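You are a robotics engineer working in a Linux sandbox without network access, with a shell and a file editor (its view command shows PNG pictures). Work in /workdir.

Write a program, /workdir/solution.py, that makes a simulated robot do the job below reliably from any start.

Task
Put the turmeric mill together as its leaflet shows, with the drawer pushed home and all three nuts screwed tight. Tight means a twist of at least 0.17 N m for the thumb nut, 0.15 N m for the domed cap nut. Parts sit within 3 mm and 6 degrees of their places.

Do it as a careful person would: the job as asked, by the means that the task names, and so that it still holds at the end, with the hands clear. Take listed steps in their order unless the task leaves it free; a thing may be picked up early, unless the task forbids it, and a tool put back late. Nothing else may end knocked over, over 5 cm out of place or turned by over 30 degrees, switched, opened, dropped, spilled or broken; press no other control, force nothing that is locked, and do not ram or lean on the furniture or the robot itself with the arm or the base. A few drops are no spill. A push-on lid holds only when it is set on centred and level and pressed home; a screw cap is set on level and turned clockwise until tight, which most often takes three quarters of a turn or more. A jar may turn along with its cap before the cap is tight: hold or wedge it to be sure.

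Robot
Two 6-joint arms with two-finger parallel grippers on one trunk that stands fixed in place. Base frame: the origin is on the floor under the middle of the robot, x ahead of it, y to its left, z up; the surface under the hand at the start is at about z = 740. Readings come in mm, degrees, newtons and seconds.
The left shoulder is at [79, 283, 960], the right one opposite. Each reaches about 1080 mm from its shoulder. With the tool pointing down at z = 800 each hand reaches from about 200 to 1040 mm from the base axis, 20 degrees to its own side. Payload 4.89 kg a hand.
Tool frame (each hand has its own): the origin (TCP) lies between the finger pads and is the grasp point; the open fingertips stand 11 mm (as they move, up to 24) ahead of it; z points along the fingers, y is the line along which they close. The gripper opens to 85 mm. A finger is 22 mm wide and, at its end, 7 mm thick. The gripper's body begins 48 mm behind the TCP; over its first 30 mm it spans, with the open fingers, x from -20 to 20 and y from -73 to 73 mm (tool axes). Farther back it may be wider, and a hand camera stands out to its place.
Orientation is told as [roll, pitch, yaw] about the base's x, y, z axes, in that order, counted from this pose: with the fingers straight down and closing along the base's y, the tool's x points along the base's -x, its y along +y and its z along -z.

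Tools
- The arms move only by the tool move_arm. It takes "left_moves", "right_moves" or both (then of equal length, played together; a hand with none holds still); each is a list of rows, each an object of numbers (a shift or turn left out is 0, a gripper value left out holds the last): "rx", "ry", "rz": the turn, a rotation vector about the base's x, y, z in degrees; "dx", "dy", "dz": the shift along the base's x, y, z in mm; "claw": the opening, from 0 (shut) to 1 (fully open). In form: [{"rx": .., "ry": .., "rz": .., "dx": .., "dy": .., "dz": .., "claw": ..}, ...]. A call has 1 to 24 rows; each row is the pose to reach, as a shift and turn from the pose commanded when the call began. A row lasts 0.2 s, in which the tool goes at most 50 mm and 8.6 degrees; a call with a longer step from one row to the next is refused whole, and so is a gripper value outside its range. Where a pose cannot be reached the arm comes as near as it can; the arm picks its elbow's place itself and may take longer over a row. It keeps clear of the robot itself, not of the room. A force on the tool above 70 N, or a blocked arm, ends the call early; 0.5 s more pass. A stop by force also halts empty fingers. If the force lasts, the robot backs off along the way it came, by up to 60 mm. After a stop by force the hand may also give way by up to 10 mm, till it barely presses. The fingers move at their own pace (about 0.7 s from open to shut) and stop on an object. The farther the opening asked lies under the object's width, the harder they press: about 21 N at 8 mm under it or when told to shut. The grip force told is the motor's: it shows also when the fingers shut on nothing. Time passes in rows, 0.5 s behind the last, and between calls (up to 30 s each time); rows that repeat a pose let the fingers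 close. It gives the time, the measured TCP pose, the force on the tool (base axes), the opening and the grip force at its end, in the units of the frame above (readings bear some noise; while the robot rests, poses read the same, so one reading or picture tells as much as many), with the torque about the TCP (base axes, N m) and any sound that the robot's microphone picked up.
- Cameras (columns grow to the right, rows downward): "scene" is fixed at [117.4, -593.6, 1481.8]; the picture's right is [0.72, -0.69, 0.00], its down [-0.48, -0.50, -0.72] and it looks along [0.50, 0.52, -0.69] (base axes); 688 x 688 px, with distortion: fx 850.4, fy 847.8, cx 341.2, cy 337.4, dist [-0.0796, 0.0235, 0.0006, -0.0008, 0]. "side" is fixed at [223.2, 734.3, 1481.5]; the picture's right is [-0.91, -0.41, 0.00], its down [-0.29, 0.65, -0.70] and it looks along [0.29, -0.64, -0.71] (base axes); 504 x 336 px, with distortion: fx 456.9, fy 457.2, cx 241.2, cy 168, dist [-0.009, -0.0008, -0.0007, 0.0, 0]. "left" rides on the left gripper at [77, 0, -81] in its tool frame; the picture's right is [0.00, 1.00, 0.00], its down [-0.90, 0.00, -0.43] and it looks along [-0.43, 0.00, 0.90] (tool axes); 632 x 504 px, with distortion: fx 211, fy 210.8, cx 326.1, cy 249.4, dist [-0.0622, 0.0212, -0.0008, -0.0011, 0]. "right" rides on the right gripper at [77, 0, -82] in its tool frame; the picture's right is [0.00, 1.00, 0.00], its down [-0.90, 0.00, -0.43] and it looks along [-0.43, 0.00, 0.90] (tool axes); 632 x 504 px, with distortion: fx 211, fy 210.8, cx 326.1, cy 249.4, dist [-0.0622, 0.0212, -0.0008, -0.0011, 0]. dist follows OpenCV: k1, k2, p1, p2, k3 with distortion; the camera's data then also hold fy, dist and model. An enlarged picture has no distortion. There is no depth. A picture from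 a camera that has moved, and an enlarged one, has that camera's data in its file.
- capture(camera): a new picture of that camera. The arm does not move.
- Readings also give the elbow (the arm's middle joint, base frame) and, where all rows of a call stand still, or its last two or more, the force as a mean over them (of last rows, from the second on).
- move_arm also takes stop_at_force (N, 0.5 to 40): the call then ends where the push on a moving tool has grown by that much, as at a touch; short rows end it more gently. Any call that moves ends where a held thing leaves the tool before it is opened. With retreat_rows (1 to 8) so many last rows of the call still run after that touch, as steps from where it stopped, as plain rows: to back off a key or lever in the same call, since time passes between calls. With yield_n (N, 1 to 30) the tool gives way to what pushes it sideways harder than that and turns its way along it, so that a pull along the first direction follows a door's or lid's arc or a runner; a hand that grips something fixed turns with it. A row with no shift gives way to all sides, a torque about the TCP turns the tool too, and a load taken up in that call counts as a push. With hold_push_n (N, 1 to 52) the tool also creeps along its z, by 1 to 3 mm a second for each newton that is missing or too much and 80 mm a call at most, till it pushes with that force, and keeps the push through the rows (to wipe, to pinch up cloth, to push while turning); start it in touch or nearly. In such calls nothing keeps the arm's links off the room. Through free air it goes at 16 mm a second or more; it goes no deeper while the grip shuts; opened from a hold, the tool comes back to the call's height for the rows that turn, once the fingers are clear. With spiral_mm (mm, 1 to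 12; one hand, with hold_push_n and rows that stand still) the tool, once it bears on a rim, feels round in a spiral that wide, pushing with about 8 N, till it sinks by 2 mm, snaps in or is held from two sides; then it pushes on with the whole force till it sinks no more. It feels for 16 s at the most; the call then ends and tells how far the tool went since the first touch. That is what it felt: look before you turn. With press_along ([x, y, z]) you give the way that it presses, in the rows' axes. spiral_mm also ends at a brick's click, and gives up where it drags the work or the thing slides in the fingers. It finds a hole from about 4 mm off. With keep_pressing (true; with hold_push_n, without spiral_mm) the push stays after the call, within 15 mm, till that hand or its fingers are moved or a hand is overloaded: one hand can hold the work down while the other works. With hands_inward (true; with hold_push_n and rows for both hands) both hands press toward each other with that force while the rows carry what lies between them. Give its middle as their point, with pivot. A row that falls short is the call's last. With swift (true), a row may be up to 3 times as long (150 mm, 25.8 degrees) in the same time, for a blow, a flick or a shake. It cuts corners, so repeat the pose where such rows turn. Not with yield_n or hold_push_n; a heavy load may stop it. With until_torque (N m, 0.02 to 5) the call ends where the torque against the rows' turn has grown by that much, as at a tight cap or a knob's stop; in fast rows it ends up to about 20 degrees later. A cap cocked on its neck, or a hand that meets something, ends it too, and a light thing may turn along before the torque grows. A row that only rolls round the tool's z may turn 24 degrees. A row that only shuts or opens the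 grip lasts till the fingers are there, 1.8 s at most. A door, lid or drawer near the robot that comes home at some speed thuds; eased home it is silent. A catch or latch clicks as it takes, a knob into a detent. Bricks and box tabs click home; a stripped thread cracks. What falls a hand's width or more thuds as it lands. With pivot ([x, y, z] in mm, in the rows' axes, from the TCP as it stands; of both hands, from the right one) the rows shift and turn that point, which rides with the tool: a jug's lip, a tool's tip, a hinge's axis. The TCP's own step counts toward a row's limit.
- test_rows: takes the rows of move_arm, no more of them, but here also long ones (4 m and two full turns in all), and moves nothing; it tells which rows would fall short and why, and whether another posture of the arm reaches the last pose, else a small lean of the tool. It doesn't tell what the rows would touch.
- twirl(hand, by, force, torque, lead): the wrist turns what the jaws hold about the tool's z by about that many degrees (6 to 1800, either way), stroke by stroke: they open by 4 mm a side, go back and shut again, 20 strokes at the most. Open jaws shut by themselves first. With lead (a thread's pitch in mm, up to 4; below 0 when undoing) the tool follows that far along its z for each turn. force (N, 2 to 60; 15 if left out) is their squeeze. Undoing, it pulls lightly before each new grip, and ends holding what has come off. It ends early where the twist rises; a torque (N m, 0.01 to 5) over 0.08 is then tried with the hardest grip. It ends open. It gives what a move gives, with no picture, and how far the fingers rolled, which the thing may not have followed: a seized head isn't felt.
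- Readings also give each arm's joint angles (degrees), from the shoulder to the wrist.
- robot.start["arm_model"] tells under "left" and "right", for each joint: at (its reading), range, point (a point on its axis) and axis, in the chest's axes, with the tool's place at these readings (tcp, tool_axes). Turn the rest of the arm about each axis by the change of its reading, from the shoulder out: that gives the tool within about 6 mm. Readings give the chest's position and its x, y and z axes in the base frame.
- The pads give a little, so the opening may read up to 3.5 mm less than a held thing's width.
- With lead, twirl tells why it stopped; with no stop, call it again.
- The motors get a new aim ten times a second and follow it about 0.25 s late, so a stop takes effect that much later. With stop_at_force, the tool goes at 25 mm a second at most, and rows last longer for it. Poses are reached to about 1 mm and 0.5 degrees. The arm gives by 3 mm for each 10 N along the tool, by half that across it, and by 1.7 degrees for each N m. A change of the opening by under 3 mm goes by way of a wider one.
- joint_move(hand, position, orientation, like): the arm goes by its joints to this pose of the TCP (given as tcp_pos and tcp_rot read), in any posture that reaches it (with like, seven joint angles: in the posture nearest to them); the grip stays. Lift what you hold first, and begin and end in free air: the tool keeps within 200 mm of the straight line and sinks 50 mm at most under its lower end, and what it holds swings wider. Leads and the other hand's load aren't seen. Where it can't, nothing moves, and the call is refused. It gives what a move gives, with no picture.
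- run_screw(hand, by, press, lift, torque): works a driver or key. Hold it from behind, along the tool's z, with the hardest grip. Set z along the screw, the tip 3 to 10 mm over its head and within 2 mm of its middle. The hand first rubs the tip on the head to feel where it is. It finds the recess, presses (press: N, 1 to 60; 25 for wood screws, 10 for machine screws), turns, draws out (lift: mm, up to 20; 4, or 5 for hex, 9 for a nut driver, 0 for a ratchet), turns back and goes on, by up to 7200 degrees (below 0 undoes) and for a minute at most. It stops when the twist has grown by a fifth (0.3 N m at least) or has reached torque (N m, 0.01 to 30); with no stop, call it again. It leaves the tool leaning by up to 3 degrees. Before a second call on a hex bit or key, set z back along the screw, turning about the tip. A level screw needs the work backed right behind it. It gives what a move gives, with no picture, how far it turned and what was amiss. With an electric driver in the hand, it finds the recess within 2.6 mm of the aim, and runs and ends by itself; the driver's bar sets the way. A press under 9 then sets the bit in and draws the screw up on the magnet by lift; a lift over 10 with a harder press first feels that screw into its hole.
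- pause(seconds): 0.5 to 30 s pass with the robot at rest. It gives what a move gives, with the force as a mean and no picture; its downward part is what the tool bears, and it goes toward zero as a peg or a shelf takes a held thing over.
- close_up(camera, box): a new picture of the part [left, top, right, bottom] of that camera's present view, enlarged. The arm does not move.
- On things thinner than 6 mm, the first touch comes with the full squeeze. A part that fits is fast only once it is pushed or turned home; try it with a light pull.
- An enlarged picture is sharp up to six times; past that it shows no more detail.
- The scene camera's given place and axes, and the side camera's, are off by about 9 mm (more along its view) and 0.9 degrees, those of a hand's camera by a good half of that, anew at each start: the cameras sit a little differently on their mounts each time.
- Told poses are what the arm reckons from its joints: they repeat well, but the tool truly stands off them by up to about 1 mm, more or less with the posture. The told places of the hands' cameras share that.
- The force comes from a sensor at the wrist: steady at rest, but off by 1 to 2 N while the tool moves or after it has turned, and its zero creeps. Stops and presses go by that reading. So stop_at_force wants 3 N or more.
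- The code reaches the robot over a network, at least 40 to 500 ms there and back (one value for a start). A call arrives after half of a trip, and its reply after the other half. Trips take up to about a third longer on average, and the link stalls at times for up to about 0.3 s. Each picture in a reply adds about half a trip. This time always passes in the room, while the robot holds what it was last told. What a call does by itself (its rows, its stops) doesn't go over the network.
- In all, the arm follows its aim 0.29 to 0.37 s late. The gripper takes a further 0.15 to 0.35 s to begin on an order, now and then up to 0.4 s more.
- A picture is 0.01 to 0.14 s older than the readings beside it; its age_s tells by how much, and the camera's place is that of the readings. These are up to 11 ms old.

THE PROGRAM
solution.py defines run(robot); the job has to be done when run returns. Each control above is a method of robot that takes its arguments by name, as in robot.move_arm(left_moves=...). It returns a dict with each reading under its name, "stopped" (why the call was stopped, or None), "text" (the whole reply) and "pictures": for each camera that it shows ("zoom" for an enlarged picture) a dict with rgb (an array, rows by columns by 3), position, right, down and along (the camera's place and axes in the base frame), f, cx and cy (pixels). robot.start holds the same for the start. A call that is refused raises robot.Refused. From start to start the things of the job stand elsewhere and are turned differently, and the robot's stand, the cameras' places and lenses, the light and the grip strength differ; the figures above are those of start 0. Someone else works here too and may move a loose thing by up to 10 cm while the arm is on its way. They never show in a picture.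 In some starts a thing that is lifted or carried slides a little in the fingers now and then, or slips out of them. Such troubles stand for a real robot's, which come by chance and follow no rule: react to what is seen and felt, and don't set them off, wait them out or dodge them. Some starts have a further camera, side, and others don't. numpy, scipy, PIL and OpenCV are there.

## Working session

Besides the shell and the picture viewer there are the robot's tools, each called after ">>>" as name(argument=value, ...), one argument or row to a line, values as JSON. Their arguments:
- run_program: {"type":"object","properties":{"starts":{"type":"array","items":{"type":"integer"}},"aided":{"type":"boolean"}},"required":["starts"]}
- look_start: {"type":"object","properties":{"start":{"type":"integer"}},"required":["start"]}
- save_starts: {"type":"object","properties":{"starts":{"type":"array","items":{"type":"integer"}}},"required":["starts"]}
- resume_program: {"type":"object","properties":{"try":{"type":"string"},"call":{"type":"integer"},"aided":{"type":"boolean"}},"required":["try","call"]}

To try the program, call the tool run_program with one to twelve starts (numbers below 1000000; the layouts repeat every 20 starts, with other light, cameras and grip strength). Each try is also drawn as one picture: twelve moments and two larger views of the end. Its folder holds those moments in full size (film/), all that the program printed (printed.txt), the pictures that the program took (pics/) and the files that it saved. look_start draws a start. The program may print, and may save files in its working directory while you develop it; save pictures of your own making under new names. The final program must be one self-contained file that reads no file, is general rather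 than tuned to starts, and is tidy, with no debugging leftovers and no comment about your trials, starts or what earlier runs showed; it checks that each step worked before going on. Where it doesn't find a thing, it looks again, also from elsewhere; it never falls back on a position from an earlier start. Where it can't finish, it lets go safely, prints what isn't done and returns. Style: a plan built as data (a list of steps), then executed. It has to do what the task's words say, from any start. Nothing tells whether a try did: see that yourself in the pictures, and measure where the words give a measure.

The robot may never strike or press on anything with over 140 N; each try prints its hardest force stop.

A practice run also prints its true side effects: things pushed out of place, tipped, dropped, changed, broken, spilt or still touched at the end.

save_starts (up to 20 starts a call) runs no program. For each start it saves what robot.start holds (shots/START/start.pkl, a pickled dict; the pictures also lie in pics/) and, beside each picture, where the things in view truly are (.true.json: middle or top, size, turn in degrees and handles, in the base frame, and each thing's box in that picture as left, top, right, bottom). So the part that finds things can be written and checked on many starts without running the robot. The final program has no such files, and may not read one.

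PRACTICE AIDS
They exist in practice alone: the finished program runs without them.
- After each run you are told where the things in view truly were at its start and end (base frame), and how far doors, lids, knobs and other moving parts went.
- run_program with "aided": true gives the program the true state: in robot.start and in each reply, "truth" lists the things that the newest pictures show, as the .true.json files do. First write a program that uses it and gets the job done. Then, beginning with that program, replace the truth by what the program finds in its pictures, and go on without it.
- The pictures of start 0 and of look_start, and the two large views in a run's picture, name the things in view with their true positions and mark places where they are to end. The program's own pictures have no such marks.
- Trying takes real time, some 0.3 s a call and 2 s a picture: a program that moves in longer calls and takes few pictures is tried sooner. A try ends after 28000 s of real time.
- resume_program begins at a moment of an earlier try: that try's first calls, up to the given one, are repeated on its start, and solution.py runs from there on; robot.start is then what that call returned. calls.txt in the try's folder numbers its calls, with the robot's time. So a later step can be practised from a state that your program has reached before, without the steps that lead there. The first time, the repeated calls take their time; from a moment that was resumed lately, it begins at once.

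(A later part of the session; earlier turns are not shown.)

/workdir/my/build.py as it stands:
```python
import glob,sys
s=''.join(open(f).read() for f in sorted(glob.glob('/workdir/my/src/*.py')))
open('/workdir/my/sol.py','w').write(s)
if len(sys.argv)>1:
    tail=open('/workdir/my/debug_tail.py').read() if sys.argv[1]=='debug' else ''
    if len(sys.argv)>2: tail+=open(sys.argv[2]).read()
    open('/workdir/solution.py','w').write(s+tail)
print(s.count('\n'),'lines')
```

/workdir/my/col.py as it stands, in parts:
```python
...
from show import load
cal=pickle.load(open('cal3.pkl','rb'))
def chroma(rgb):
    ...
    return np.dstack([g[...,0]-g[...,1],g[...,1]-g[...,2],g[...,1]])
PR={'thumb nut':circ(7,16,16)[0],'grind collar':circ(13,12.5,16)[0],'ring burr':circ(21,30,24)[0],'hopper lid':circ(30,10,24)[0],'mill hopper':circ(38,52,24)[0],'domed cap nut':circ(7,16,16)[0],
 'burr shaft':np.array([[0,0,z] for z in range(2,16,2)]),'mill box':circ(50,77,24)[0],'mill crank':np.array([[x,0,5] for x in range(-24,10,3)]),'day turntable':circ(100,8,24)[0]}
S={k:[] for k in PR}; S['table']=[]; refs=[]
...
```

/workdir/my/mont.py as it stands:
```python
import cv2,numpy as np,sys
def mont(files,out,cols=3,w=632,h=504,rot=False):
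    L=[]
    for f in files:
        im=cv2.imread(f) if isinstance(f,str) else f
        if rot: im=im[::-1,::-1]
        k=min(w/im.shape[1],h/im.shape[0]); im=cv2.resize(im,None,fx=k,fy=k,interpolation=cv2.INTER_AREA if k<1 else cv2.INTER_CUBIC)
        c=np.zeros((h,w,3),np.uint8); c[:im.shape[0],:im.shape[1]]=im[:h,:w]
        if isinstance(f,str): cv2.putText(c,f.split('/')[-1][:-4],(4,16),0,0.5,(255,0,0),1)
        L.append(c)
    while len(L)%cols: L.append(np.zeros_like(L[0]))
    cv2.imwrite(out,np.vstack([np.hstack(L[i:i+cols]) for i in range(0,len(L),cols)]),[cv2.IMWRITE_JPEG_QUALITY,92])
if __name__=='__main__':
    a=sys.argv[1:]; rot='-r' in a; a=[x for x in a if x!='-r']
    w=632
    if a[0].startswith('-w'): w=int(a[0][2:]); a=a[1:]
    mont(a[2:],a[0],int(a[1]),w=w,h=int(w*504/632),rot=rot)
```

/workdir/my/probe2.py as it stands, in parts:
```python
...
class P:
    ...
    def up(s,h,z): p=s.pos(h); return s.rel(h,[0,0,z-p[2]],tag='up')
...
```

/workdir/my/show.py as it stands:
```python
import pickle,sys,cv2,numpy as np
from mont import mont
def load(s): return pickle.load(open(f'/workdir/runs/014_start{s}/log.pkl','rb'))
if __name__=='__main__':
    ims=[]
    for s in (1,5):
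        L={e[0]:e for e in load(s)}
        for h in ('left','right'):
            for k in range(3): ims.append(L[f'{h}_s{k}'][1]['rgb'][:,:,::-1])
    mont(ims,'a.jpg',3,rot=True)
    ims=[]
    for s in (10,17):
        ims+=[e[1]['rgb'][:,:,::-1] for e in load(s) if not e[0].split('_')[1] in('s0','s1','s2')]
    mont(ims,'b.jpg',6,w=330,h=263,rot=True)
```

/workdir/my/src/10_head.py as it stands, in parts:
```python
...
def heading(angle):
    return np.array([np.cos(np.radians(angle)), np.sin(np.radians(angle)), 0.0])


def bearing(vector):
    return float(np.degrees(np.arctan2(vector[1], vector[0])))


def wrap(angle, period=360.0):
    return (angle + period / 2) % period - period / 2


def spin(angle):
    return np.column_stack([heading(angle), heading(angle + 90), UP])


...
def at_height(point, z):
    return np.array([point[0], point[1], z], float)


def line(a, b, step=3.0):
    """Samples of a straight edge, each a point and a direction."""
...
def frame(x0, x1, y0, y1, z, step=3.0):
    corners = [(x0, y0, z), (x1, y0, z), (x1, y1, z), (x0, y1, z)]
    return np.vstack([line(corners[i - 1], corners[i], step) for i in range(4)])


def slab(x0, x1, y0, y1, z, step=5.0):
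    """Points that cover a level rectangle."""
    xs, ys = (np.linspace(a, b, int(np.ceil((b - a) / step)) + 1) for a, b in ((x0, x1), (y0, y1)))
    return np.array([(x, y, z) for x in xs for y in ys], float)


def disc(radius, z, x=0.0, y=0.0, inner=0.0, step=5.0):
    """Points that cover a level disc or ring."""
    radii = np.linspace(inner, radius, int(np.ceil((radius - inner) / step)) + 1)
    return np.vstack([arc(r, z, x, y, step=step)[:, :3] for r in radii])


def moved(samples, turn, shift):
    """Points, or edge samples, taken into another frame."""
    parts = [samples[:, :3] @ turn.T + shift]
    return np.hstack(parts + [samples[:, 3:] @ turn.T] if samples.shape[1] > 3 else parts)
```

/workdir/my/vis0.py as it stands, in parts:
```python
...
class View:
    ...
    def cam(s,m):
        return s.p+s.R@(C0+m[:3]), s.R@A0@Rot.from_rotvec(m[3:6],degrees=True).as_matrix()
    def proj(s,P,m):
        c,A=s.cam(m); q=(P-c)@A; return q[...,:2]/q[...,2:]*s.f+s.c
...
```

```bash
cd /workdir/my; cat > t3.py <<'E'
from vis0 import *
from show import load
from mont import mont
cal=pickle.load(open('cal3.pkl','rb'))
ims=[]
for nm,zc,r in (('burr shaft',55,75),('domed cap nut',10,22),('mill crank',15,62),('mill hopper',25,95)):
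  for s in (1,5,13,18):
    for e in load(s):
        if nm.replace(' ','-') in e[0]:
            v=View(e); m=cal[s,v.hand]; t=[t for t in e[5] if t['name']==nm][0]
            P=np.r_[t['centre'][:2],740+zc]; u=v.proj(P,m); k=r*v.f/np.linalg.norm(P-v.cam(m)[0])
            M=np.array([[k/220,0,u[0]-k],[0,k/220,u[1]-k]]); ims.append(cv2.warpAffine(v.rgb[:,:,::-1],M,(440,440),flags=cv2.INTER_CUBIC|cv2.WARP_INVERSE_MAP))
mont(ims,'a.jpg',4,w=440,h=440,rot=True)
E
python3 t3.py
```

```text
(no output)
```

View /workdir/my/a.jpg

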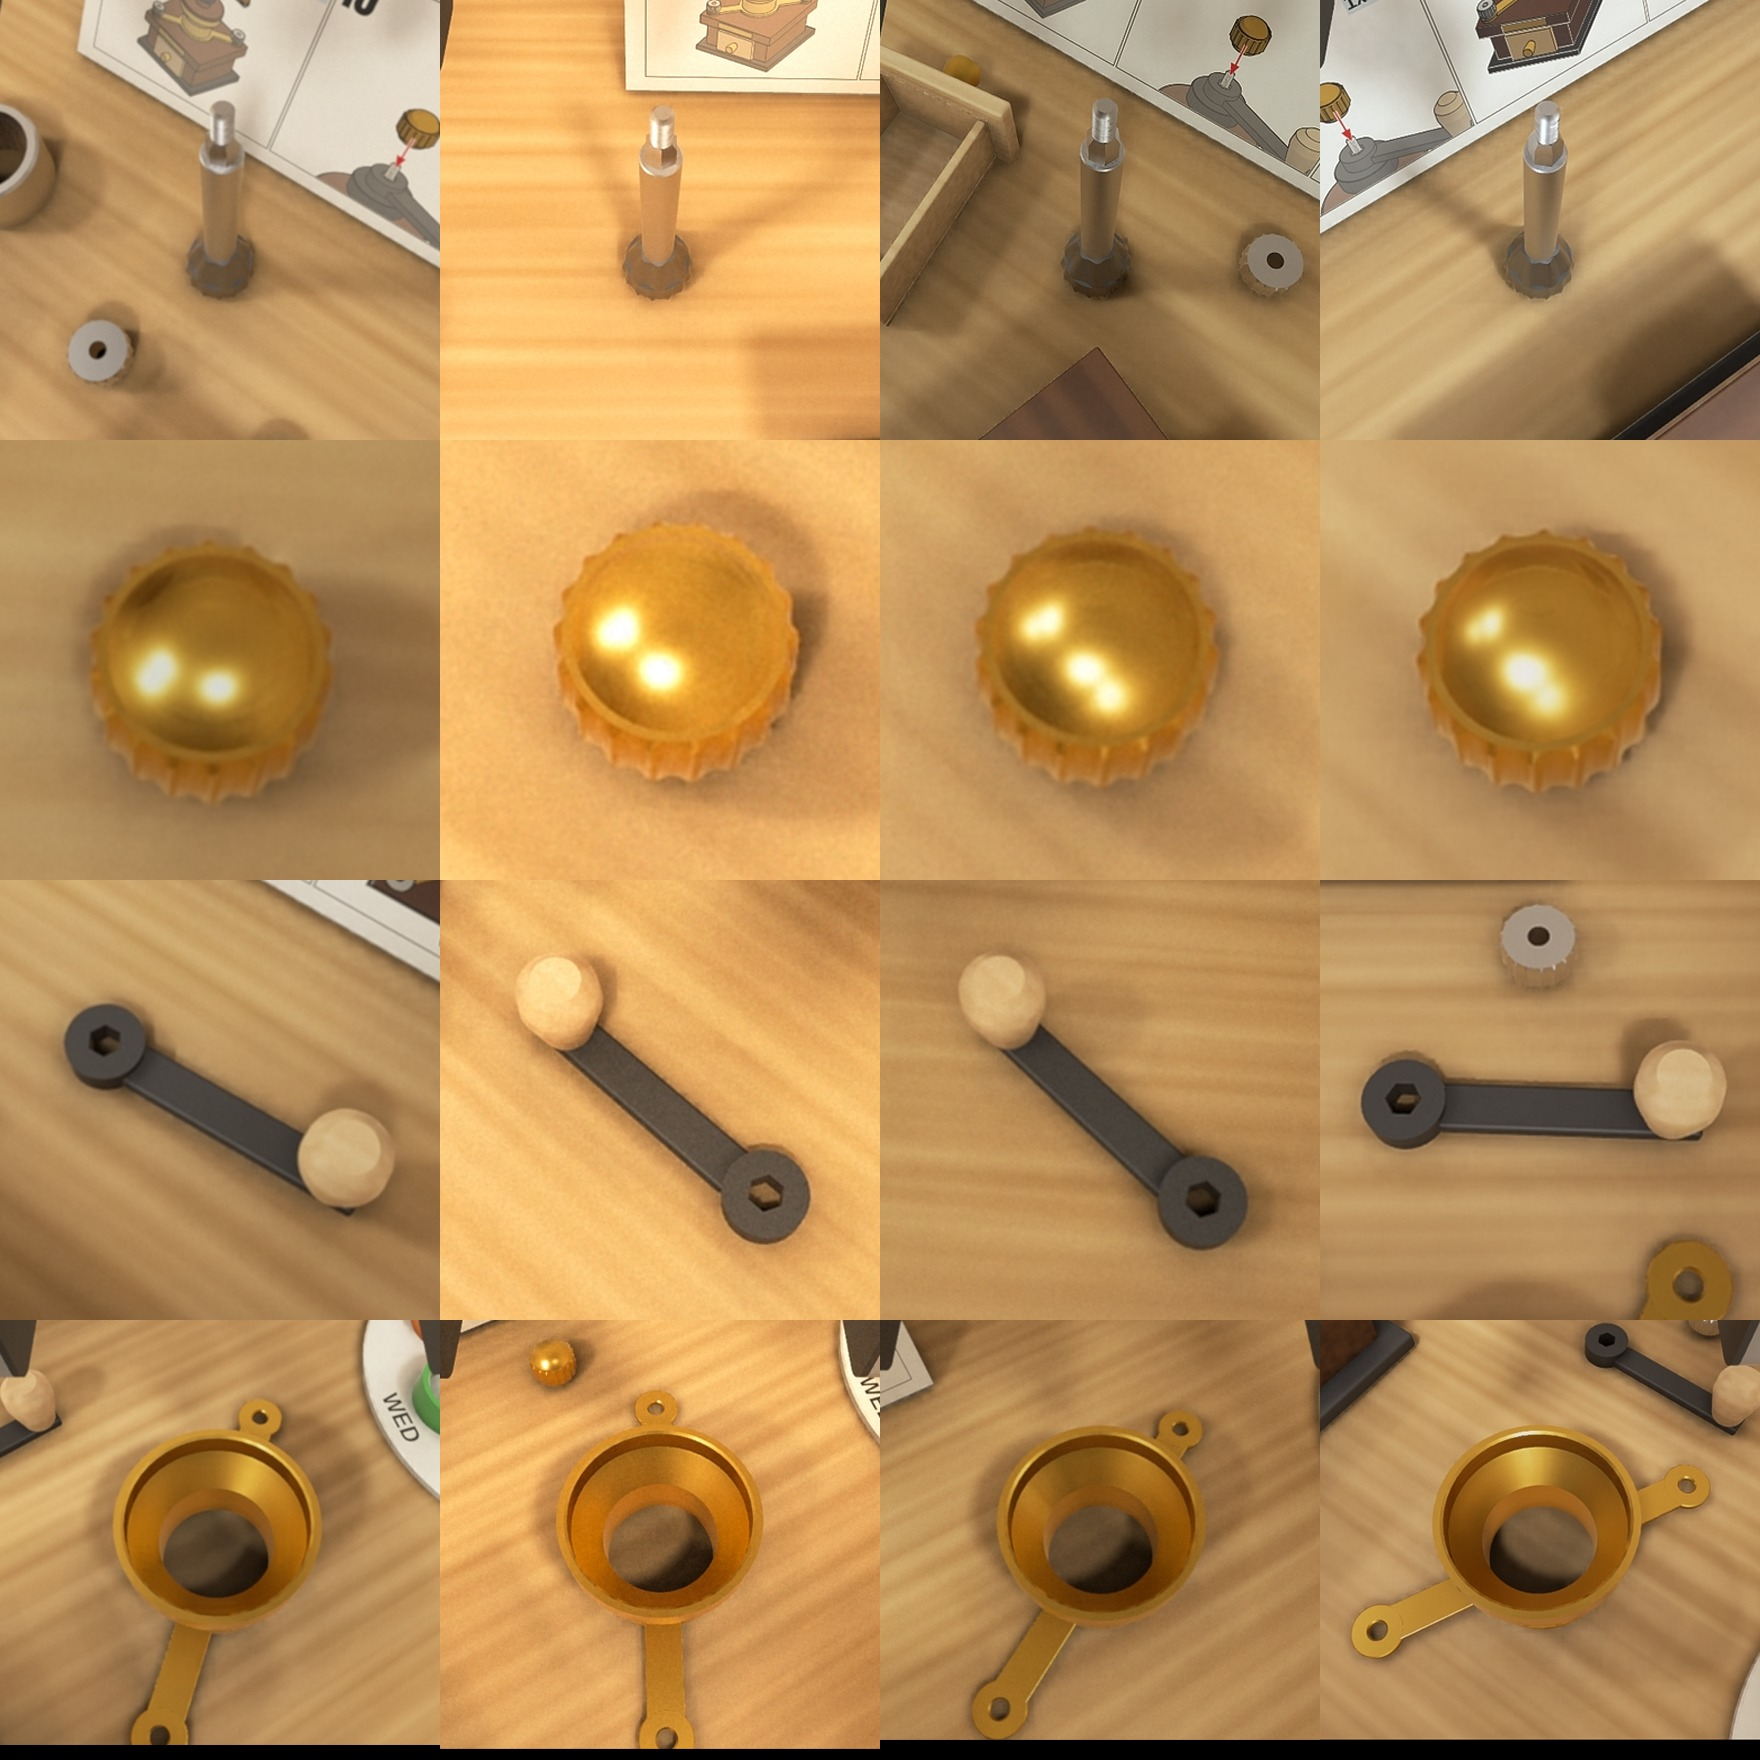

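```bash
cd /workdir/my; cat > src/20_shapes.py <<'E'
# ---------------------------------------------------------------- the parts

@dataclass(frozen=True, eq=False)
class Shape:
    """What a kind of part looks like, standing upright with its foot at the origin."""
    name: str
    edges: np.ndarray      # edges that show from any side above
    paint: str
    painted: np.ndarray    # points that have that paint
    blocks: tuple          # the tops of convex pieces that together enclose it
    drums: tuple = ()      # (x, radius, bottom, top) of round pieces, whose outline depends on the view
    period: float = 0.0    # the turn after which it looks the same; 0 if it is round

    def outline(self, eye):
        """Edge samples as seen from this point."""
        found = [self.edges]
        for x, radius, bottom, top in self.drums:
            toward = bearing(eye - [x, 0, 0])
            half = np.degrees(np.arccos(min(0.9, radius / max(gap(eye, (x, 0)), 1.0))))
            found.append(arc(radius, top, x, 0, toward + half, toward + 360 - half, 2.0))
            if bottom < 4:
                found.append(arc(radius, bottom, x, 0, toward - half, toward + half, 2.0))
            for side in (half, -half):
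                foot = heading(toward + side) * radius + [x, 0, 0]
                found.append(line(foot + bottom * UP, foot + top * UP, 4.0))
        return np.vstack(found)

    @cached_property
    def solid(self):
        return np.vstack(self.blocks)

    @cached_property
    def radius(self):
        return float(np.hypot(self.solid[:, 0], self.solid[:, 1]).max())

    @cached_property
    def height(self):
        return float(self.solid[:, 2].max())


BOX_TOP = 77.5
STUD = 79.2

BOX = Shape(
    'box', np.vstack([frame(-71.82, 71.82, -71.82, 71.82, BOX_TOP, 5), arc(24.56, BOX_TOP)]),
    'brown', disc(62, BOX_TOP, inner=32, step=10),
    (slab(-75, 75, -75, 75, BOX_TOP), disc(3, 94, 56, 56), disc(3, 94, -56, -56)), period=90)
DRAWER = Shape(
    'drawer', np.vstack([frame(-28, 28, -31, 55, 32), frame(-25, 25, -31, 52, 32), frame(-36, 36, -39, -31, 42)]),
    'brass', slab(-3, 3, -54, -48, 22, 3),
    (slab(-28, 28, -31, 55, 32), slab(-36, 36, -39, -31, 43), slab(-7, 7, -56, -39, 28)), period=360)
RING = Shape(
    'ring burr', np.vstack([arc(22.5, 30), arc(19.4, 30)]),
    'grey', arc(21, 30)[:, :3], (disc(24, 30),))
SHAFT = Shape(
    'burr shaft', arc(14.5, 2, step=2),
    'dark', disc(12, 2, inner=6, step=3), (disc(15, 25), disc(6, 126)),
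    drums=((0, 6, 26, 101), (0, 3, 113, 125.5)))
HOPPER = Shape(
    'hopper', np.vstack([arc(40, 52), arc(36, 52, step=6)] + [
        samples for side, turn in ((1, 0), (-1, 180)) for samples in (
            arc(11, 4, side * STUD, 0, turn - 125, turn + 125, 2), arc(3.7, 4, side * STUD),
            line((side * 50, 8, 4), (side * 70, 8, 4)), line((side * 50, -8, 4), (side * 70, -8, 4)))]),
    'brass', np.vstack([arc(37, 52, step=10)[:, :3], slab(55, 73, -4, 4, 4), slab(-73, -55, -4, 4, 4)]),
    (disc(40, 52), slab(-90, 90, -11, 11, 4)), period=180)
THUMB_NUT = Shape(
    'thumb nut', np.vstack([arc(11, 16, step=2), arc(3.3, 16)]),
    'grey', disc(9, 16, inner=6, step=3), (disc(12, 16),))
LID = Shape(
    'lid', np.vstack([arc(41, 9.5), arc(13, 26), arc(6.6, 26)]),
    'brown', disc(36, 9.5, inner=20, step=8), (disc(41, 11), disc(13, 26)))
COLLAR = Shape(
    'collar', np.vstack([arc(20, 12.5), arc(6.6, 12.5)]),
    'black', disc(17, 12.5, inner=10, step=4), (disc(20, 13),), drums=((0, 20, 0, 12),))
CRANK = Shape(
    'crank', np.vstack([arc(12, 10, step=2), line((14, 7, 4), (60, 7, 4)), line((14, -7, 4), (60, -7, 4)),
                        arc(11.8, 26, 76)]),
    'black', np.vstack([slab(14, 56, -3, 3, 4), arc(8.5, 10)[:, :3]]),
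    (disc(12, 10), slab(0, 84, -7, 7, 5), disc(12, 37, 76)), drums=((0, 12, 0, 10),), period=360)
CAP_NUT = Shape(
    'cap nut', arc(11.5, 10, step=2),
    'brass', disc(9, 10, step=3), (disc(12, 21),))

LOOSE_PARTS = (HOPPER, DRAWER, LID, CRANK, RING, COLLAR, SHAFT, CAP_NUT, THUMB_NUT, THUMB_NUT)


@dataclass(eq=False)
class Part:
    """One part, with the place of its foot as far as that is known."""
    shape: Shape
    place: np.ndarray = None
    yaw: float = 0.0
    score: float = 0.0
    fitted: bool = False

    def world(self, samples):
        return moved(np.atleast_2d(np.asarray(samples, float)), spin(self.yaw), self.place)

    def point(self, x, y, z):
        return self.world([x, y, z])[0]

    def local(self, points):
        return (points - self.place) @ spin(self.yaw)


# ---------------------------------------------------------------- the hand

TILT = np.radians(25.5)
CAMERA_AXES = np.array([[0, -np.cos(TILT), -np.sin(TILT)], [1, 0, 0], [0, -np.sin(TILT), np.cos(TILT)]])
CAMERA_PLACE = np.array([77.0, 0.0, -81.0])
FULL_OPEN = 85.0
PAD_EDGES = np.vstack([
    samples for y in (42.65, -42.65) for samples in (
        line((-5, y, 11.35), (5, y, 11.35), 0.8), line((-11, y, -13.65), (-11, y, 4.35), 1.5),
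        line((9.77, y + np.sign(y), 9.35), (9.77, y + 5.5 * np.sign(y), 9.35), 0.6))])


def tip_reach(opening):
    """How far the fingertips stand ahead of the TCP."""
    return -32.3 + np.sqrt(57.15 ** 2 - (opening / 2 - 5.5) ** 2)


def finger_blocks(opening):
    """Points on the two fingers, in tool axes."""
    blocks = []
    for side in (1, -1):
        rings = [slab(-half, half, opening / 2, opening / 2 + thick, tip_reach(opening) - back, 7)
                 for back, half, thick in ((0, 11, 7), (8, 11, 9), (17, 11, 14), (27, 13, 19), (37, 14, 26),
                                           (48, 16, 31))]
        blocks.append(np.vstack(rings) * [1, side, 1])
    return blocks


def hand_points(opening):
    """Points on the fingers, the gripper's body, the camera and the wrist, in tool axes."""
    span = max(48.0, opening / 2 + 31)
    body = [slab(-20, 20, -span, span, z, 12) for z in (-48, -64)]
    wrist = [arc(45, z, step=14)[:, :3] for z in (-78, -105, -135, -165, -195)]
    camera = [slab(50, 102, -26, 26, z, 13) for z in (-70, -95)]
    return np.vstack(finger_blocks(opening) + body + wrist + camera)


E
cat > src/30_vision.py <<'E'
# ---------------------------------------------------------------- seeing

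def ramp(value, zero, one):
    return np.clip((value - zero) / (one - zero), 0, 1)


def sample(image, pixels, smooth=cv2.INTER_LINEAR):
    pixels = np.atleast_3d(pixels.T).T if pixels.ndim == 2 else pixels
    pixels = pixels.reshape(-1, pixels.shape[-2], 2).astype(np.float32)
    return cv2.remap(image, pixels[..., 0], pixels[..., 1], smooth)


def robust(errors, scale):
    """Errors reshaped so that a least-squares fit pays little heed to the large ones."""
    return np.sign(errors) * scale * np.sqrt(np.log1p((errors / scale) ** 2))


class View:
    """A picture from a hand's camera, with the tool's pose when it was taken."""

    def __init__(self, picture, tcp, opening, mount):
        self.rgb = picture['rgb']
        self.focal, self.middle = picture['f'], np.array([picture['cx'], picture['cy']])
        axes = np.column_stack([picture['right'], picture['down'], picture['along']])
        self.tool = Rotation.from_matrix(axes).as_matrix() @ CAMERA_AXES.T
        self.tcp, self.opening, self.mount = np.array(tcp, float), opening, mount

    def camera(self, mount=None):
        mount = self.mount if mount is None else mount
        turn = Rotation.from_rotvec(mount[3:6], degrees=True).as_matrix()
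        return self.tcp + self.tool @ (CAMERA_PLACE + mount[:3]), self.tool @ CAMERA_AXES @ turn

    def project(self, points, mount=None):
        eye, axes = self.camera(mount)
        seen = (points[..., :3] - eye) @ axes
        return seen[..., :2] / np.maximum(seen[..., 2:], 5.0) * self.focal + self.middle

    def scale(self, point):
        """Pixels to a millimetre at this point."""
        eye, axes = self.camera()
        return self.focal / max((point[:3] - eye) @ axes[:, 2], 5.0)

    def ground(self):
        """The stretch of table in the picture, as its lowest and highest x and y."""
        eye, axes = self.camera()
        rows, columns = self.rgb.shape[:2]
        corners = np.array([(0, 0), (columns, 0), (0, rows), (columns, rows)])
        rays = np.column_stack([(corners - self.middle) / self.focal, np.ones(4)]) @ axes.T
        spots = eye + rays * ((eye[2] - TABLE) / np.maximum(-rays[:, 2:], 0.6))
        return spots[:, :2].min(0), spots[:, :2].max(0)

    def cover(self, blocks, grow=0):
        """A mask of the pixels that these convex blocks take up."""
        mask = np.zeros(self.rgb.shape[:2], np.uint8)
        for block in blocks:
            pixels = np.clip(self.project(block), -1e4, 1e4).astype(np.int32)
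            cv2.fillConvexPoly(mask, cv2.convexHull(pixels), 1)
        return cv2.dilate(mask, np.ones((2 * grow + 1,) * 2, np.uint8))

    def unhidden(self, parts=()):
        """1 where neither a finger nor one of these parts is in the way, else 0."""
        blocks = [moved(block, self.tool, self.tcp) for block in finger_blocks(self.opening)]
        blocks += [part.world(np.vstack([block, block * [1, 1, 0]])) for part in parts for block in part.shape.blocks]
        mask = 1 - self.cover(blocks, 3).astype(np.float32)
        mask[:4] = mask[-4:] = mask[:, :4] = mask[:, -4:] = 0
        return mask

    @cached_property
    def tones(self):
        """Brightness and two colour differences, weighted so that shadows make weak edges."""
        red, green, blue = cv2.split(cv2.GaussianBlur(np.sqrt(self.rgb.astype(np.float32) / 255), (0, 0), 0.8))
        return cv2.merge([(red + green + blue) * 0.58, (red - green) * 1.8, (green - blue) * 1.8])

    @cached_property
    def paints(self):
        """How much each pixel has of each paint, judged against the colour of the table's wood."""
        red, green, blue = cv2.split(np.log(cv2.GaussianBlur(self.rgb.astype(np.float32), (0, 0), 1.0) + 8))
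        redness, warmth = red - green, green - blue
        wood = (warmth > 0.25) & (warmth < 0.75) & (redness > 0.03) & (redness < 0.8 * warmth)
        if wood.mean() < 0.01:
            wood[:] = True
        redness = redness - float(np.median(redness[wood]))
        warmth = warmth / max(float(np.median(warmth[wood])), 0.25)
        light = green - float(np.median(green[wood]))
        brown = ramp(redness + 0.35 * (1 - warmth), 0.07, 0.14) * ramp(warmth, 0.25, 0.4)
        return {
            'grey': ramp(warmth, 0.72, 0.52) * ramp(light, -0.75, -0.45),
            'black': ramp(warmth, 0.8, 0.6) * ramp(light, -0.25, -0.5),
            'dark': ramp(warmth, 1.15, 0.9) * ramp(light, -0.15, -0.4),
            'brass': ramp(warmth, 1.3, 1.7),
            'brown': brown,
            'wood': ramp(warmth, 0.5, 0.65) * ramp(warmth, 1.6, 1.35) * ramp(light, -0.9, -0.6) * (1 - brown),
        }

    def edge_profiles(self, samples, reach, mount=None):
        """Each sample's pixel and normal, and the strength of an edge at each offset along that normal."""
        pixels = self.project(samples, mount)
        along = self.project(samples[:, :3] + 0.1 * samples[:, 3:], mount) - pixels
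        along /= np.linalg.norm(along, axis=1, keepdims=True) + 1e-9
        normals = along[:, ::-1] * [-1, 1]
        offsets = np.arange(-np.ceil(reach) - 1, np.ceil(reach) + 1.1, 0.5)
        across = pixels[:, None] + normals[:, None] * offsets[:, None]
        tones = np.mean([sample(self.tones, across + along[:, None] * k, cv2.INTER_CUBIC) for k in range(-2, 3)], 0)
        return pixels, normals, offsets[1:-1], np.linalg.norm(tones[:, 2:] - tones[:, :-2], axis=2)

    def find_edges(self, samples, reach, mask, mount=None):
        """The clearest edge within reach of each sample: pixels, normals, and weights (0 where none shows)."""
        pixels, normals, offsets, strength = self.edge_profiles(samples, reach, mount)
        left, peak, right = strength[:, :-2], strength[:, 1:-1], strength[:, 2:]
        merit = peak * (peak >= left) * (peak >= right) * np.exp(-(offsets[1:-1] / reach) ** 2)
        pick = np.arange(len(samples)), merit.argmax(1)
        bend = np.minimum(left[pick] - 2 * peak[pick] + right[pick], -1e-9)
        shift = offsets[1:-1][pick[1]] + 0.25 * (left[pick] - right[pick]) / bend * (merit[pick] > 0)
        weight = ramp(peak[pick], 0.008, 0.035) * (merit[pick] > 0) * sample(mask, pixels[None])[0]
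        return pixels + normals * shift[:, None], normals, weight

    def edge_errors(self, samples, edges, mount=None):
        pixels, normals, weight = edges
        return ((self.project(samples, mount) - pixels) * normals).sum(1) * weight


def sweep(view, shape, low, high, cell, yaws, mask, base=TABLE):
    """How well the shape fits the picture at each cell between low and high: its best score and yaw there."""
    pad = int(shape.radius / cell) + 3
    xs, ys = (low[i] + cell * np.arange(-pad, int((high[i] - low[i]) / cell) + pad + 1) for i in range(2))
    blur = 0.4 * cell * view.scale(at_height((low + high) / 2, base))
    layers = cv2.GaussianBlur(np.dstack([view.tones, view.paints[shape.paint]]), (0, 0), max(blur, 0.3))
    levels = {}
    for z in np.unique(np.r_[shape.edges[:, 2], shape.painted[:, 2]]):
        pixels = view.project(np.dstack(np.broadcast_arrays(xs[None], ys[:, None], base + z)))
        flat, seen = sample(layers, pixels), cv2.erode(sample(mask, pixels), np.ones((3, 3), np.uint8))
        gx, gy = (cv2.Sobel(flat[..., :3], cv2.CV_32F, i, 1 - i) / 8 for i in (1, 0))
        trend = np.dstack([(gx * gx - gy * gy).sum(2), (2 * gx * gy).sum(2)])
        trend /= np.linalg.norm(trend, axis=2, keepdims=True) + 0.02 ** 2
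        levels[z] = np.dstack([trend, flat[..., 3]]) * seen[..., None]
    scores = []
    for yaw in yaws:
        edges, painted = moved(shape.edges, spin(yaw), 0), moved(shape.painted, spin(yaw), 0)
        tx, ty = edges[:, 3], edges[:, 4]
        votes = np.vstack([np.column_stack([ty * ty - tx * tx, -2 * tx * ty, 0 * tx]) * 0.65 / len(edges),
                           np.tile([0, 0, 0.35 / len(painted)], (len(painted), 1))])
        points = np.vstack([edges[:, :3], painted])
        spots = np.round(points[:, :2] / cell).astype(int) + pad
        total = 0
        for z, level in levels.items():
            here = np.isclose(points[:, 2], z)
            pattern = np.zeros((2 * pad + 1, 2 * pad + 1, 3), np.float32)
            np.add.at(pattern, (spots[here, 1], spots[here, 0]), votes[here])
            total = total + cv2.matchTemplate(level, pattern, cv2.TM_CCORR)
        scores.append(total)
    return np.max(scores, 0), np.asarray(yaws, float)[np.argmax(scores, 0)]


def fit_pose(view, samples_at, guess, spread, mask, reaches=(1.5, 0.8)):
    """Adjusts the numbers in guess till the edge samples that they give lie on the picture's edges."""
    values = np.array(guess, float)
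    scale = view.scale(samples_at(values).mean(0))
    for reach in reaches:
        reach = max(reach * scale, 1.5)
        edges = view.find_edges(samples_at(values), reach, mask)
        values = least_squares(lambda v: np.r_[robust(view.edge_errors(samples_at(v), edges), reach / 4),
                                               (v - guess) / spread], values, max_nfev=12).x
    return values


def support(view, samples, mask):
    """The share of the samples that lie on an edge, and the share that is in view."""
    slack = max(0.6 * view.scale(samples.mean(0)), 1.0)
    pixels, _, offsets, strength = view.edge_profiles(samples, 3 * slack)
    near = strength[:, np.abs(offsets) <= slack].max(1)
    seen = sample(mask, pixels[None])[0]
    clear = ramp(near, 0.01, 0.04) * ramp(near / (strength.max(1) + 1e-6), 0.3, 0.8)
    return float((clear * seen).sum() / max(seen.sum(), 1.0)), float(seen.mean())


def paint_share(view, paint, points, mask):
    pixels = view.project(points)[None]
    seen = sample(mask, pixels)
    return float((sample(view.paints[paint], pixels) * seen).sum() / max(seen.sum(), 1.0))


def measure(view, guess, mask, slack=3.0):
    """The part as it stands in the picture, found within slack of the guess, with a score up to 1."""
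    shape, z = guess.shape, guess.place[2]
    yaws = guess.yaw + (np.arange(-4, 4.1) * slack / 3 if shape.period else np.zeros(1))
    cell = max(0.6, slack / 12)
    scores, best_yaws = sweep(view, shape, guess.place[:2] - slack, guess.place[:2] + slack, cell, yaws, mask, z)
    row, column = np.unravel_index(scores.argmax(), scores.shape)
    start = [*(guess.place[:2] - slack + cell * np.array([column, row])), best_yaws[row, column]]
    outline = shape.outline(guess.local(view.camera()[0]))
    x, y, yaw = fit_pose(view, lambda v: moved(outline, spin(v[2]), [v[0], v[1], z]), start,
                         [3, 3, 3 if shape.period else 0.01], mask)
    part = Part(shape, np.array([x, y, z]), yaw)
    edges, seen = support(view, part.world(outline), mask)
    paint = paint_share(view, shape.paint, part.world(shape.painted), mask)
    part.score = edges * ramp(seen, 0.3, 0.8) * (0.2 + 0.8 * ramp(paint, 0.1, 0.7))
    return part


def candidates(view, shape, others, near=None, reach=0.0, count=3):
    """The likeliest places for such a part on the table, in the whole picture or within reach of a point."""
    low, high = view.ground()
    if near is not None:
        low, high = np.maximum(low, near[:2] - reach), np.minimum(high, near[:2] + reach)
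    if (high <= low).any():
        return []
    mask = view.unhidden(others)
    cell = 2.0 if shape.period else 1.2
    yaws = np.arange(0, shape.period, 240 / shape.radius) if shape.period else [0]
    scores, best_yaws = sweep(view, shape, low, high, cell, yaws, mask)
    found = []
    for _ in range(count):
        row, column = np.unravel_index(scores.argmax(), scores.shape)
        if scores[row, column] < 0.2:
            break
        guess = Part(shape, at_height(low + cell * np.array([column, row]), TABLE), best_yaws[row, column])
        cv2.circle(scores, (int(column), int(row)), int(15 / cell), 0, -1)
        part = measure(view, guess, mask, 5.0 if shape is BOX else 3.0)
        around = part.world(arc(shape.radius + 14, 0, step=6))
        part.score *= 0.2 + 0.8 * ramp(paint_share(view, 'wood', around, mask), 0.2, 0.5)
        found.append(part)
    return found


E
python3 build.py; cat > data.py <<'E'
import pickle,numpy as np,cv2,time
from sol import *
import sol
np.set_printoptions(suppress=True,linewidth=200,precision=2)
cal=pickle.load(open('/workdir/my/cal3.pkl','rb'))
SH={'mill box':BOX,'mill drawer':DRAWER,'ring burr':RING,'burr shaft':SHAFT,'mill hopper':HOPPER,'thumb nut':THUMB_NUT,'hopper lid':LID,'grind collar':COLLAR,'mill crank':CRANK,'domed cap nut':CAP_NUT}
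def tpart(t):
    sh=SH[t['name']]; p=at_height(t['centre'],t['foot_top_z'][0]); y=t['yaw']
    if sh is CRANK: p=p-38.5*heading(y)
    if sh is HOPPER: y+=45
    return Part(sh,p,y)
def load(s):
    L=pickle.load(open(f'/workdir/runs/014_start{s}/log.pkl','rb')); V={}; T={}
    for e in L:
        V[e[0]]=View(e[1],e[2],85,cal[s,e[0].split('_')[0]][:6].copy())
        for t in e[5]:
            if t['name'] in SH: T[t['name'],tuple(t['centre'])]=tpart(t)
    return V,list(T.values())
STARTS=(1,5,8,10,13,15,17,18)
def draw(v,samples,im=None,col=(0,255,0)):
    im=v.rgb[:,:,::-1].copy() if im is None else im
    for u in v.project(samples): cv2.circle(im,tuple(np.round(u*8).astype(int)),8,col,-1,cv2.LINE_AA,3)
    return im
E
cat > t4.py <<'E'
from data import *
from mont import mont
R={}; ims=[]
for s in STARTS:
    V,T=load(s)
    for n,v in V.items():
        k=n.split('_')[1][:-1].replace('-',' ')
        if k in SH:
            t=min([t for t in T if t.shape is SH[k]],key=lambda t:gap(t.place,v.tcp))
            t0=time.time(); p=measure(v,t,v.unhidden()); dt=time.time()-t0
            d=v.tool.T@(p.place-t.place); R.setdefault(k,[]).append([d[0],d[1],wrap(p.yaw-t.yaw),p.score,dt])
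            if s==5 or (s==13 and k in('burr shaft','mill crank')): ims.append(draw(v,p.world(p.shape.outline(p.local(v.camera()[0])))))
for k,r in R.items(): r=np.array(r); print(f'{k:14s}',len(r),'mean',r.mean(0),'sd',r.std(0)[:3],'minscore',r[:,3].min().round(2))
mont(ims,'a.jpg',3,rot=True)
E
python3 t4.py
```

```text
457 lines
hopper lid     8 mean [ 0.08  0.17 -0.    0.87  0.05] sd [0.49 0.62 0.  ] minscore 0.85
mill drawer    8 mean [-0.21 -0.23  0.26  0.7   0.19] sd [0.72 1.33 0.55] minscore 0.52
thumb nut      16 mean [-0.1   0.23 -0.    0.99  0.03] sd [0.54 0.88 0.  ] minscore 0.96
ring burr      8 mean [-0.26 -0.02  0.    0.9   0.03] sd [0.59 0.51 0.  ] minscore 0.87
burr shaft     8 mean [-0.49  0.01 -0.    0.77  0.04] sd [0.38 0.53 0.  ] minscore 0.7
grind collar   8 mean [-0.24  0.18 -0.    0.98  0.04] sd [0.36 0.62 0.  ] minscore 0.96
domed cap nut  8 mean [-1.08  0.13 -0.    0.86  0.04] sd [1.27 0.73 0.  ] minscore 0.77
mill hopper    8 mean [-0.16  0.28 -0.08  0.93  0.21] sd [0.78 0.59 0.21] minscore 0.91
mill crank     8 mean [-0.28  0.47 -0.29  0.85  0.29] sd [0.46 0.74 0.37] minscore 0.82
```

View /workdir/my/a.jpg

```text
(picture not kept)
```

```bash
cd /workdir/my; cat > t5.py <<'E'
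from data import *
import dataclasses, sys
D={s:load(s) for s in STARTS}
def Ln(a,b,n): 
    a,b=np.array(a,float),np.array(b,float); t=(np.arange(n)+.5)/n; return np.hstack([a+np.outer(t,b-a),np.tile((b-a)/np.linalg.norm(b-a),(n,1))])
def Ar(r,z,n,x=0,a0=0,a1=360):
    A=np.radians(a0+(a1-a0)*(np.arange(n)+.5)/n); return np.c_[x+r*np.cos(A),r*np.sin(A),z+0*A,-np.sin(A),np.cos(A),0*A]
def Fr(x,y0,y1,z): return np.vstack([Ln((-x,y0,z),(-x,y1,z),20),Ln((x,y0,z),(x,y1,z),20),Ln((-x,y0,z),(x,y0,z),15),Ln((-x,y1,z),(x,y1,z),15)])
M={
'domed cap nut':([11.6,13,0.3],lambda g,a:np.vstack([Ar(g[0],g[1],30,0,a+95,a+265),Ar(g[0],g[2],30,0,a-85,a+85)])),
'mill drawer':([28,25,55,52,32,36,-39,42],lambda g,a:np.vstack([Fr(g[0],-31,g[2],g[4])[np.r_[0:40,55:70]],Fr(g[1],-31,g[3],g[4])[np.r_[0:40,55:70]],Fr(g[5],g[6],-31,g[7])[np.r_[0:20:5,20:40:5,40:70]]])),
'mill hopper':([40,36,52,11,3.7,4,8],lambda g,a:np.vstack([Ar(g[0],g[2],60),Ar(g[1],g[2],40)]+[x for s,t in((1,0),(-1,180)) for x in (Ar(g[3],g[5],20,s*79.2,t-125,t+125),Ar(g[4],g[5],12,s*79.2),Ln((s*50,g[6],g[5]),(s*68,g[6],g[5]),6),Ln((s*50,-g[6],g[5]),(s*68,-g[6],g[5]),6))])),
'hopper lid':([41,9.5,7,13,6.6,26],lambda g,a:np.vstack([Ar(g[0],g[1],30,0,a+95,a+265),Ar(g[0],g[2],30,0,a-85,a+85),Ar(g[3],g[5],30),Ar(g[4],g[5],20)])),
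'mill crank':([12,10,7,3,11.8,26,76],lambda g,a:np.vstack([Ar(g[0],g[1],30),Ar(g[0],0,15,0,a-85,a+85),Ln((14,g[2],g[3]),(60,g[2],g[3]),15),Ln((14,-g[2],g[3]),(60,-g[2],g[3]),15),Ar(g[4],g[5],24,g[6])])),
'ring burr':([22.5,19.4,30,24],lambda g,a:np.vstack([Ar(g[0],g[2],40),Ar(g[1],g[2],40),Ar(g[3],1,20,0,a-80,a+80)])),
'grind collar':([20,6.6,12.5],lambda g,a:np.vstack([Ar(g[0],g[2],40),Ar(g[1],g[2],20),Ar(g[0],0,20,0,a-80,a+80)])),
'thumb nut':([11,3.3,16],lambda g,a:np.vstack([Ar(g[0],g[2],30),Ar(g[1],g[2],16)])),
'burr shaft':([14.5,1,6,101,3,125.5],lambda g,a:np.vstack([Ar(g[0],g[1],30,0,a-110,a+110),Ar(g[2],g[3],12,0,a-80,a+80),Ar(g[4],g[5],12,0,a+100,a+260)]+[Ln(heading(a+k)*g[2]+26*UP,heading(a+k)*g[2]+100*UP,15) for k in(86,-86)])),
}
for k,(g0,f) in M.items():
    obs=[]; X=[]
    for s in STARTS:
        V,T=D[s]
        for n,v in V.items():
            if n.split('_')[1][:-1].replace('-',' ')==k:
                t=min([t for t in T if t.shape is SH[k]],key=lambda t:gap(t.place,v.tcp)); h=n.split('_')[0]
                t.place[2]=cal[s,h][8]-77.3
                p=measure(v,t,v.unhidden()); X.append([*p.place[:2],p.yaw])
                for m,w in V.items():
                    if m==n or (m.startswith(h) and 'fing' not in m):
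                        mask=w.unhidden([o for o in T if o is not t and gap(o.place,w.camera()[0])<gap(t.place,w.camera()[0])]); a=bearing(p.local(w.camera()[0]))
                        if sample(mask,w.project(p.world(f(g0,a)))[None]).mean()>.9: obs.append((len(X)-1,w,mask,a,t.place[2]))
    x=np.r_[g0,np.ravel(X)]; n=len(g0); x0=x.copy()
    S=lambda x,o:moved(f(x[:n],o[3]),spin(x[n+3*o[0]+2]),[x[n+3*o[0]],x[n+3*o[0]+1],o[4]])
    for reach in (1.5,1.0,0.8):
        E=[o[1].find_edges(S(x,o),max(1.5,reach*o[1].scale(S(x,o)[0])),o[2]) for o in obs]
        x=least_squares(lambda x:np.concatenate([robust(o[1].edge_errors(S(x,o),e),.6) for o,e in zip(obs,E)]+[(x-x0)/3]),x,max_nfev=6).x
    print(k,len(obs),g0,x[:n].round(2),flush=True)
E
time python3 t5.py
```

```text
domed cap nut 29 [11.6, 13, 0.3] [10.97 14.4   1.13]
mill drawer 20 [28, 25, 55, 52, 32, 36, -39, 42] [ 27.86  24.02  55.45  51.44  33.5   35.7  -38.74  41.96]
mill hopper 21 [40, 36, 52, 11, 3.7, 4, 8] [39.95 35.85 51.55 11.45  3.91  3.27  8.05]
hopper lid 16 [41, 9.5, 7, 13, 6.6, 26] [41.05  9.28  6.54 13.83  6.49 24.94]
mill crank 23 [12, 10, 7, 3, 11.8, 26, 76] [11.95  9.49  7.35  3.58 12.24 25.58 76.92]
ring burr 26 [22.5, 19.4, 30, 24] [22.6  19.32 29.89 23.69]
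grind collar 25 [20, 6.6, 12.5] [19.96  6.71 11.82]
thumb nut 52 [11, 3.3, 16] [11.1   3.28 15.5 ]
burr shaft 14 [14.5, 1, 6, 101, 3, 125.5] [ 14.17   0.57   5.98 102.74   2.85 124.44]
real	0m33.456s
user	0m44.416s
sys	0m1.858s
```

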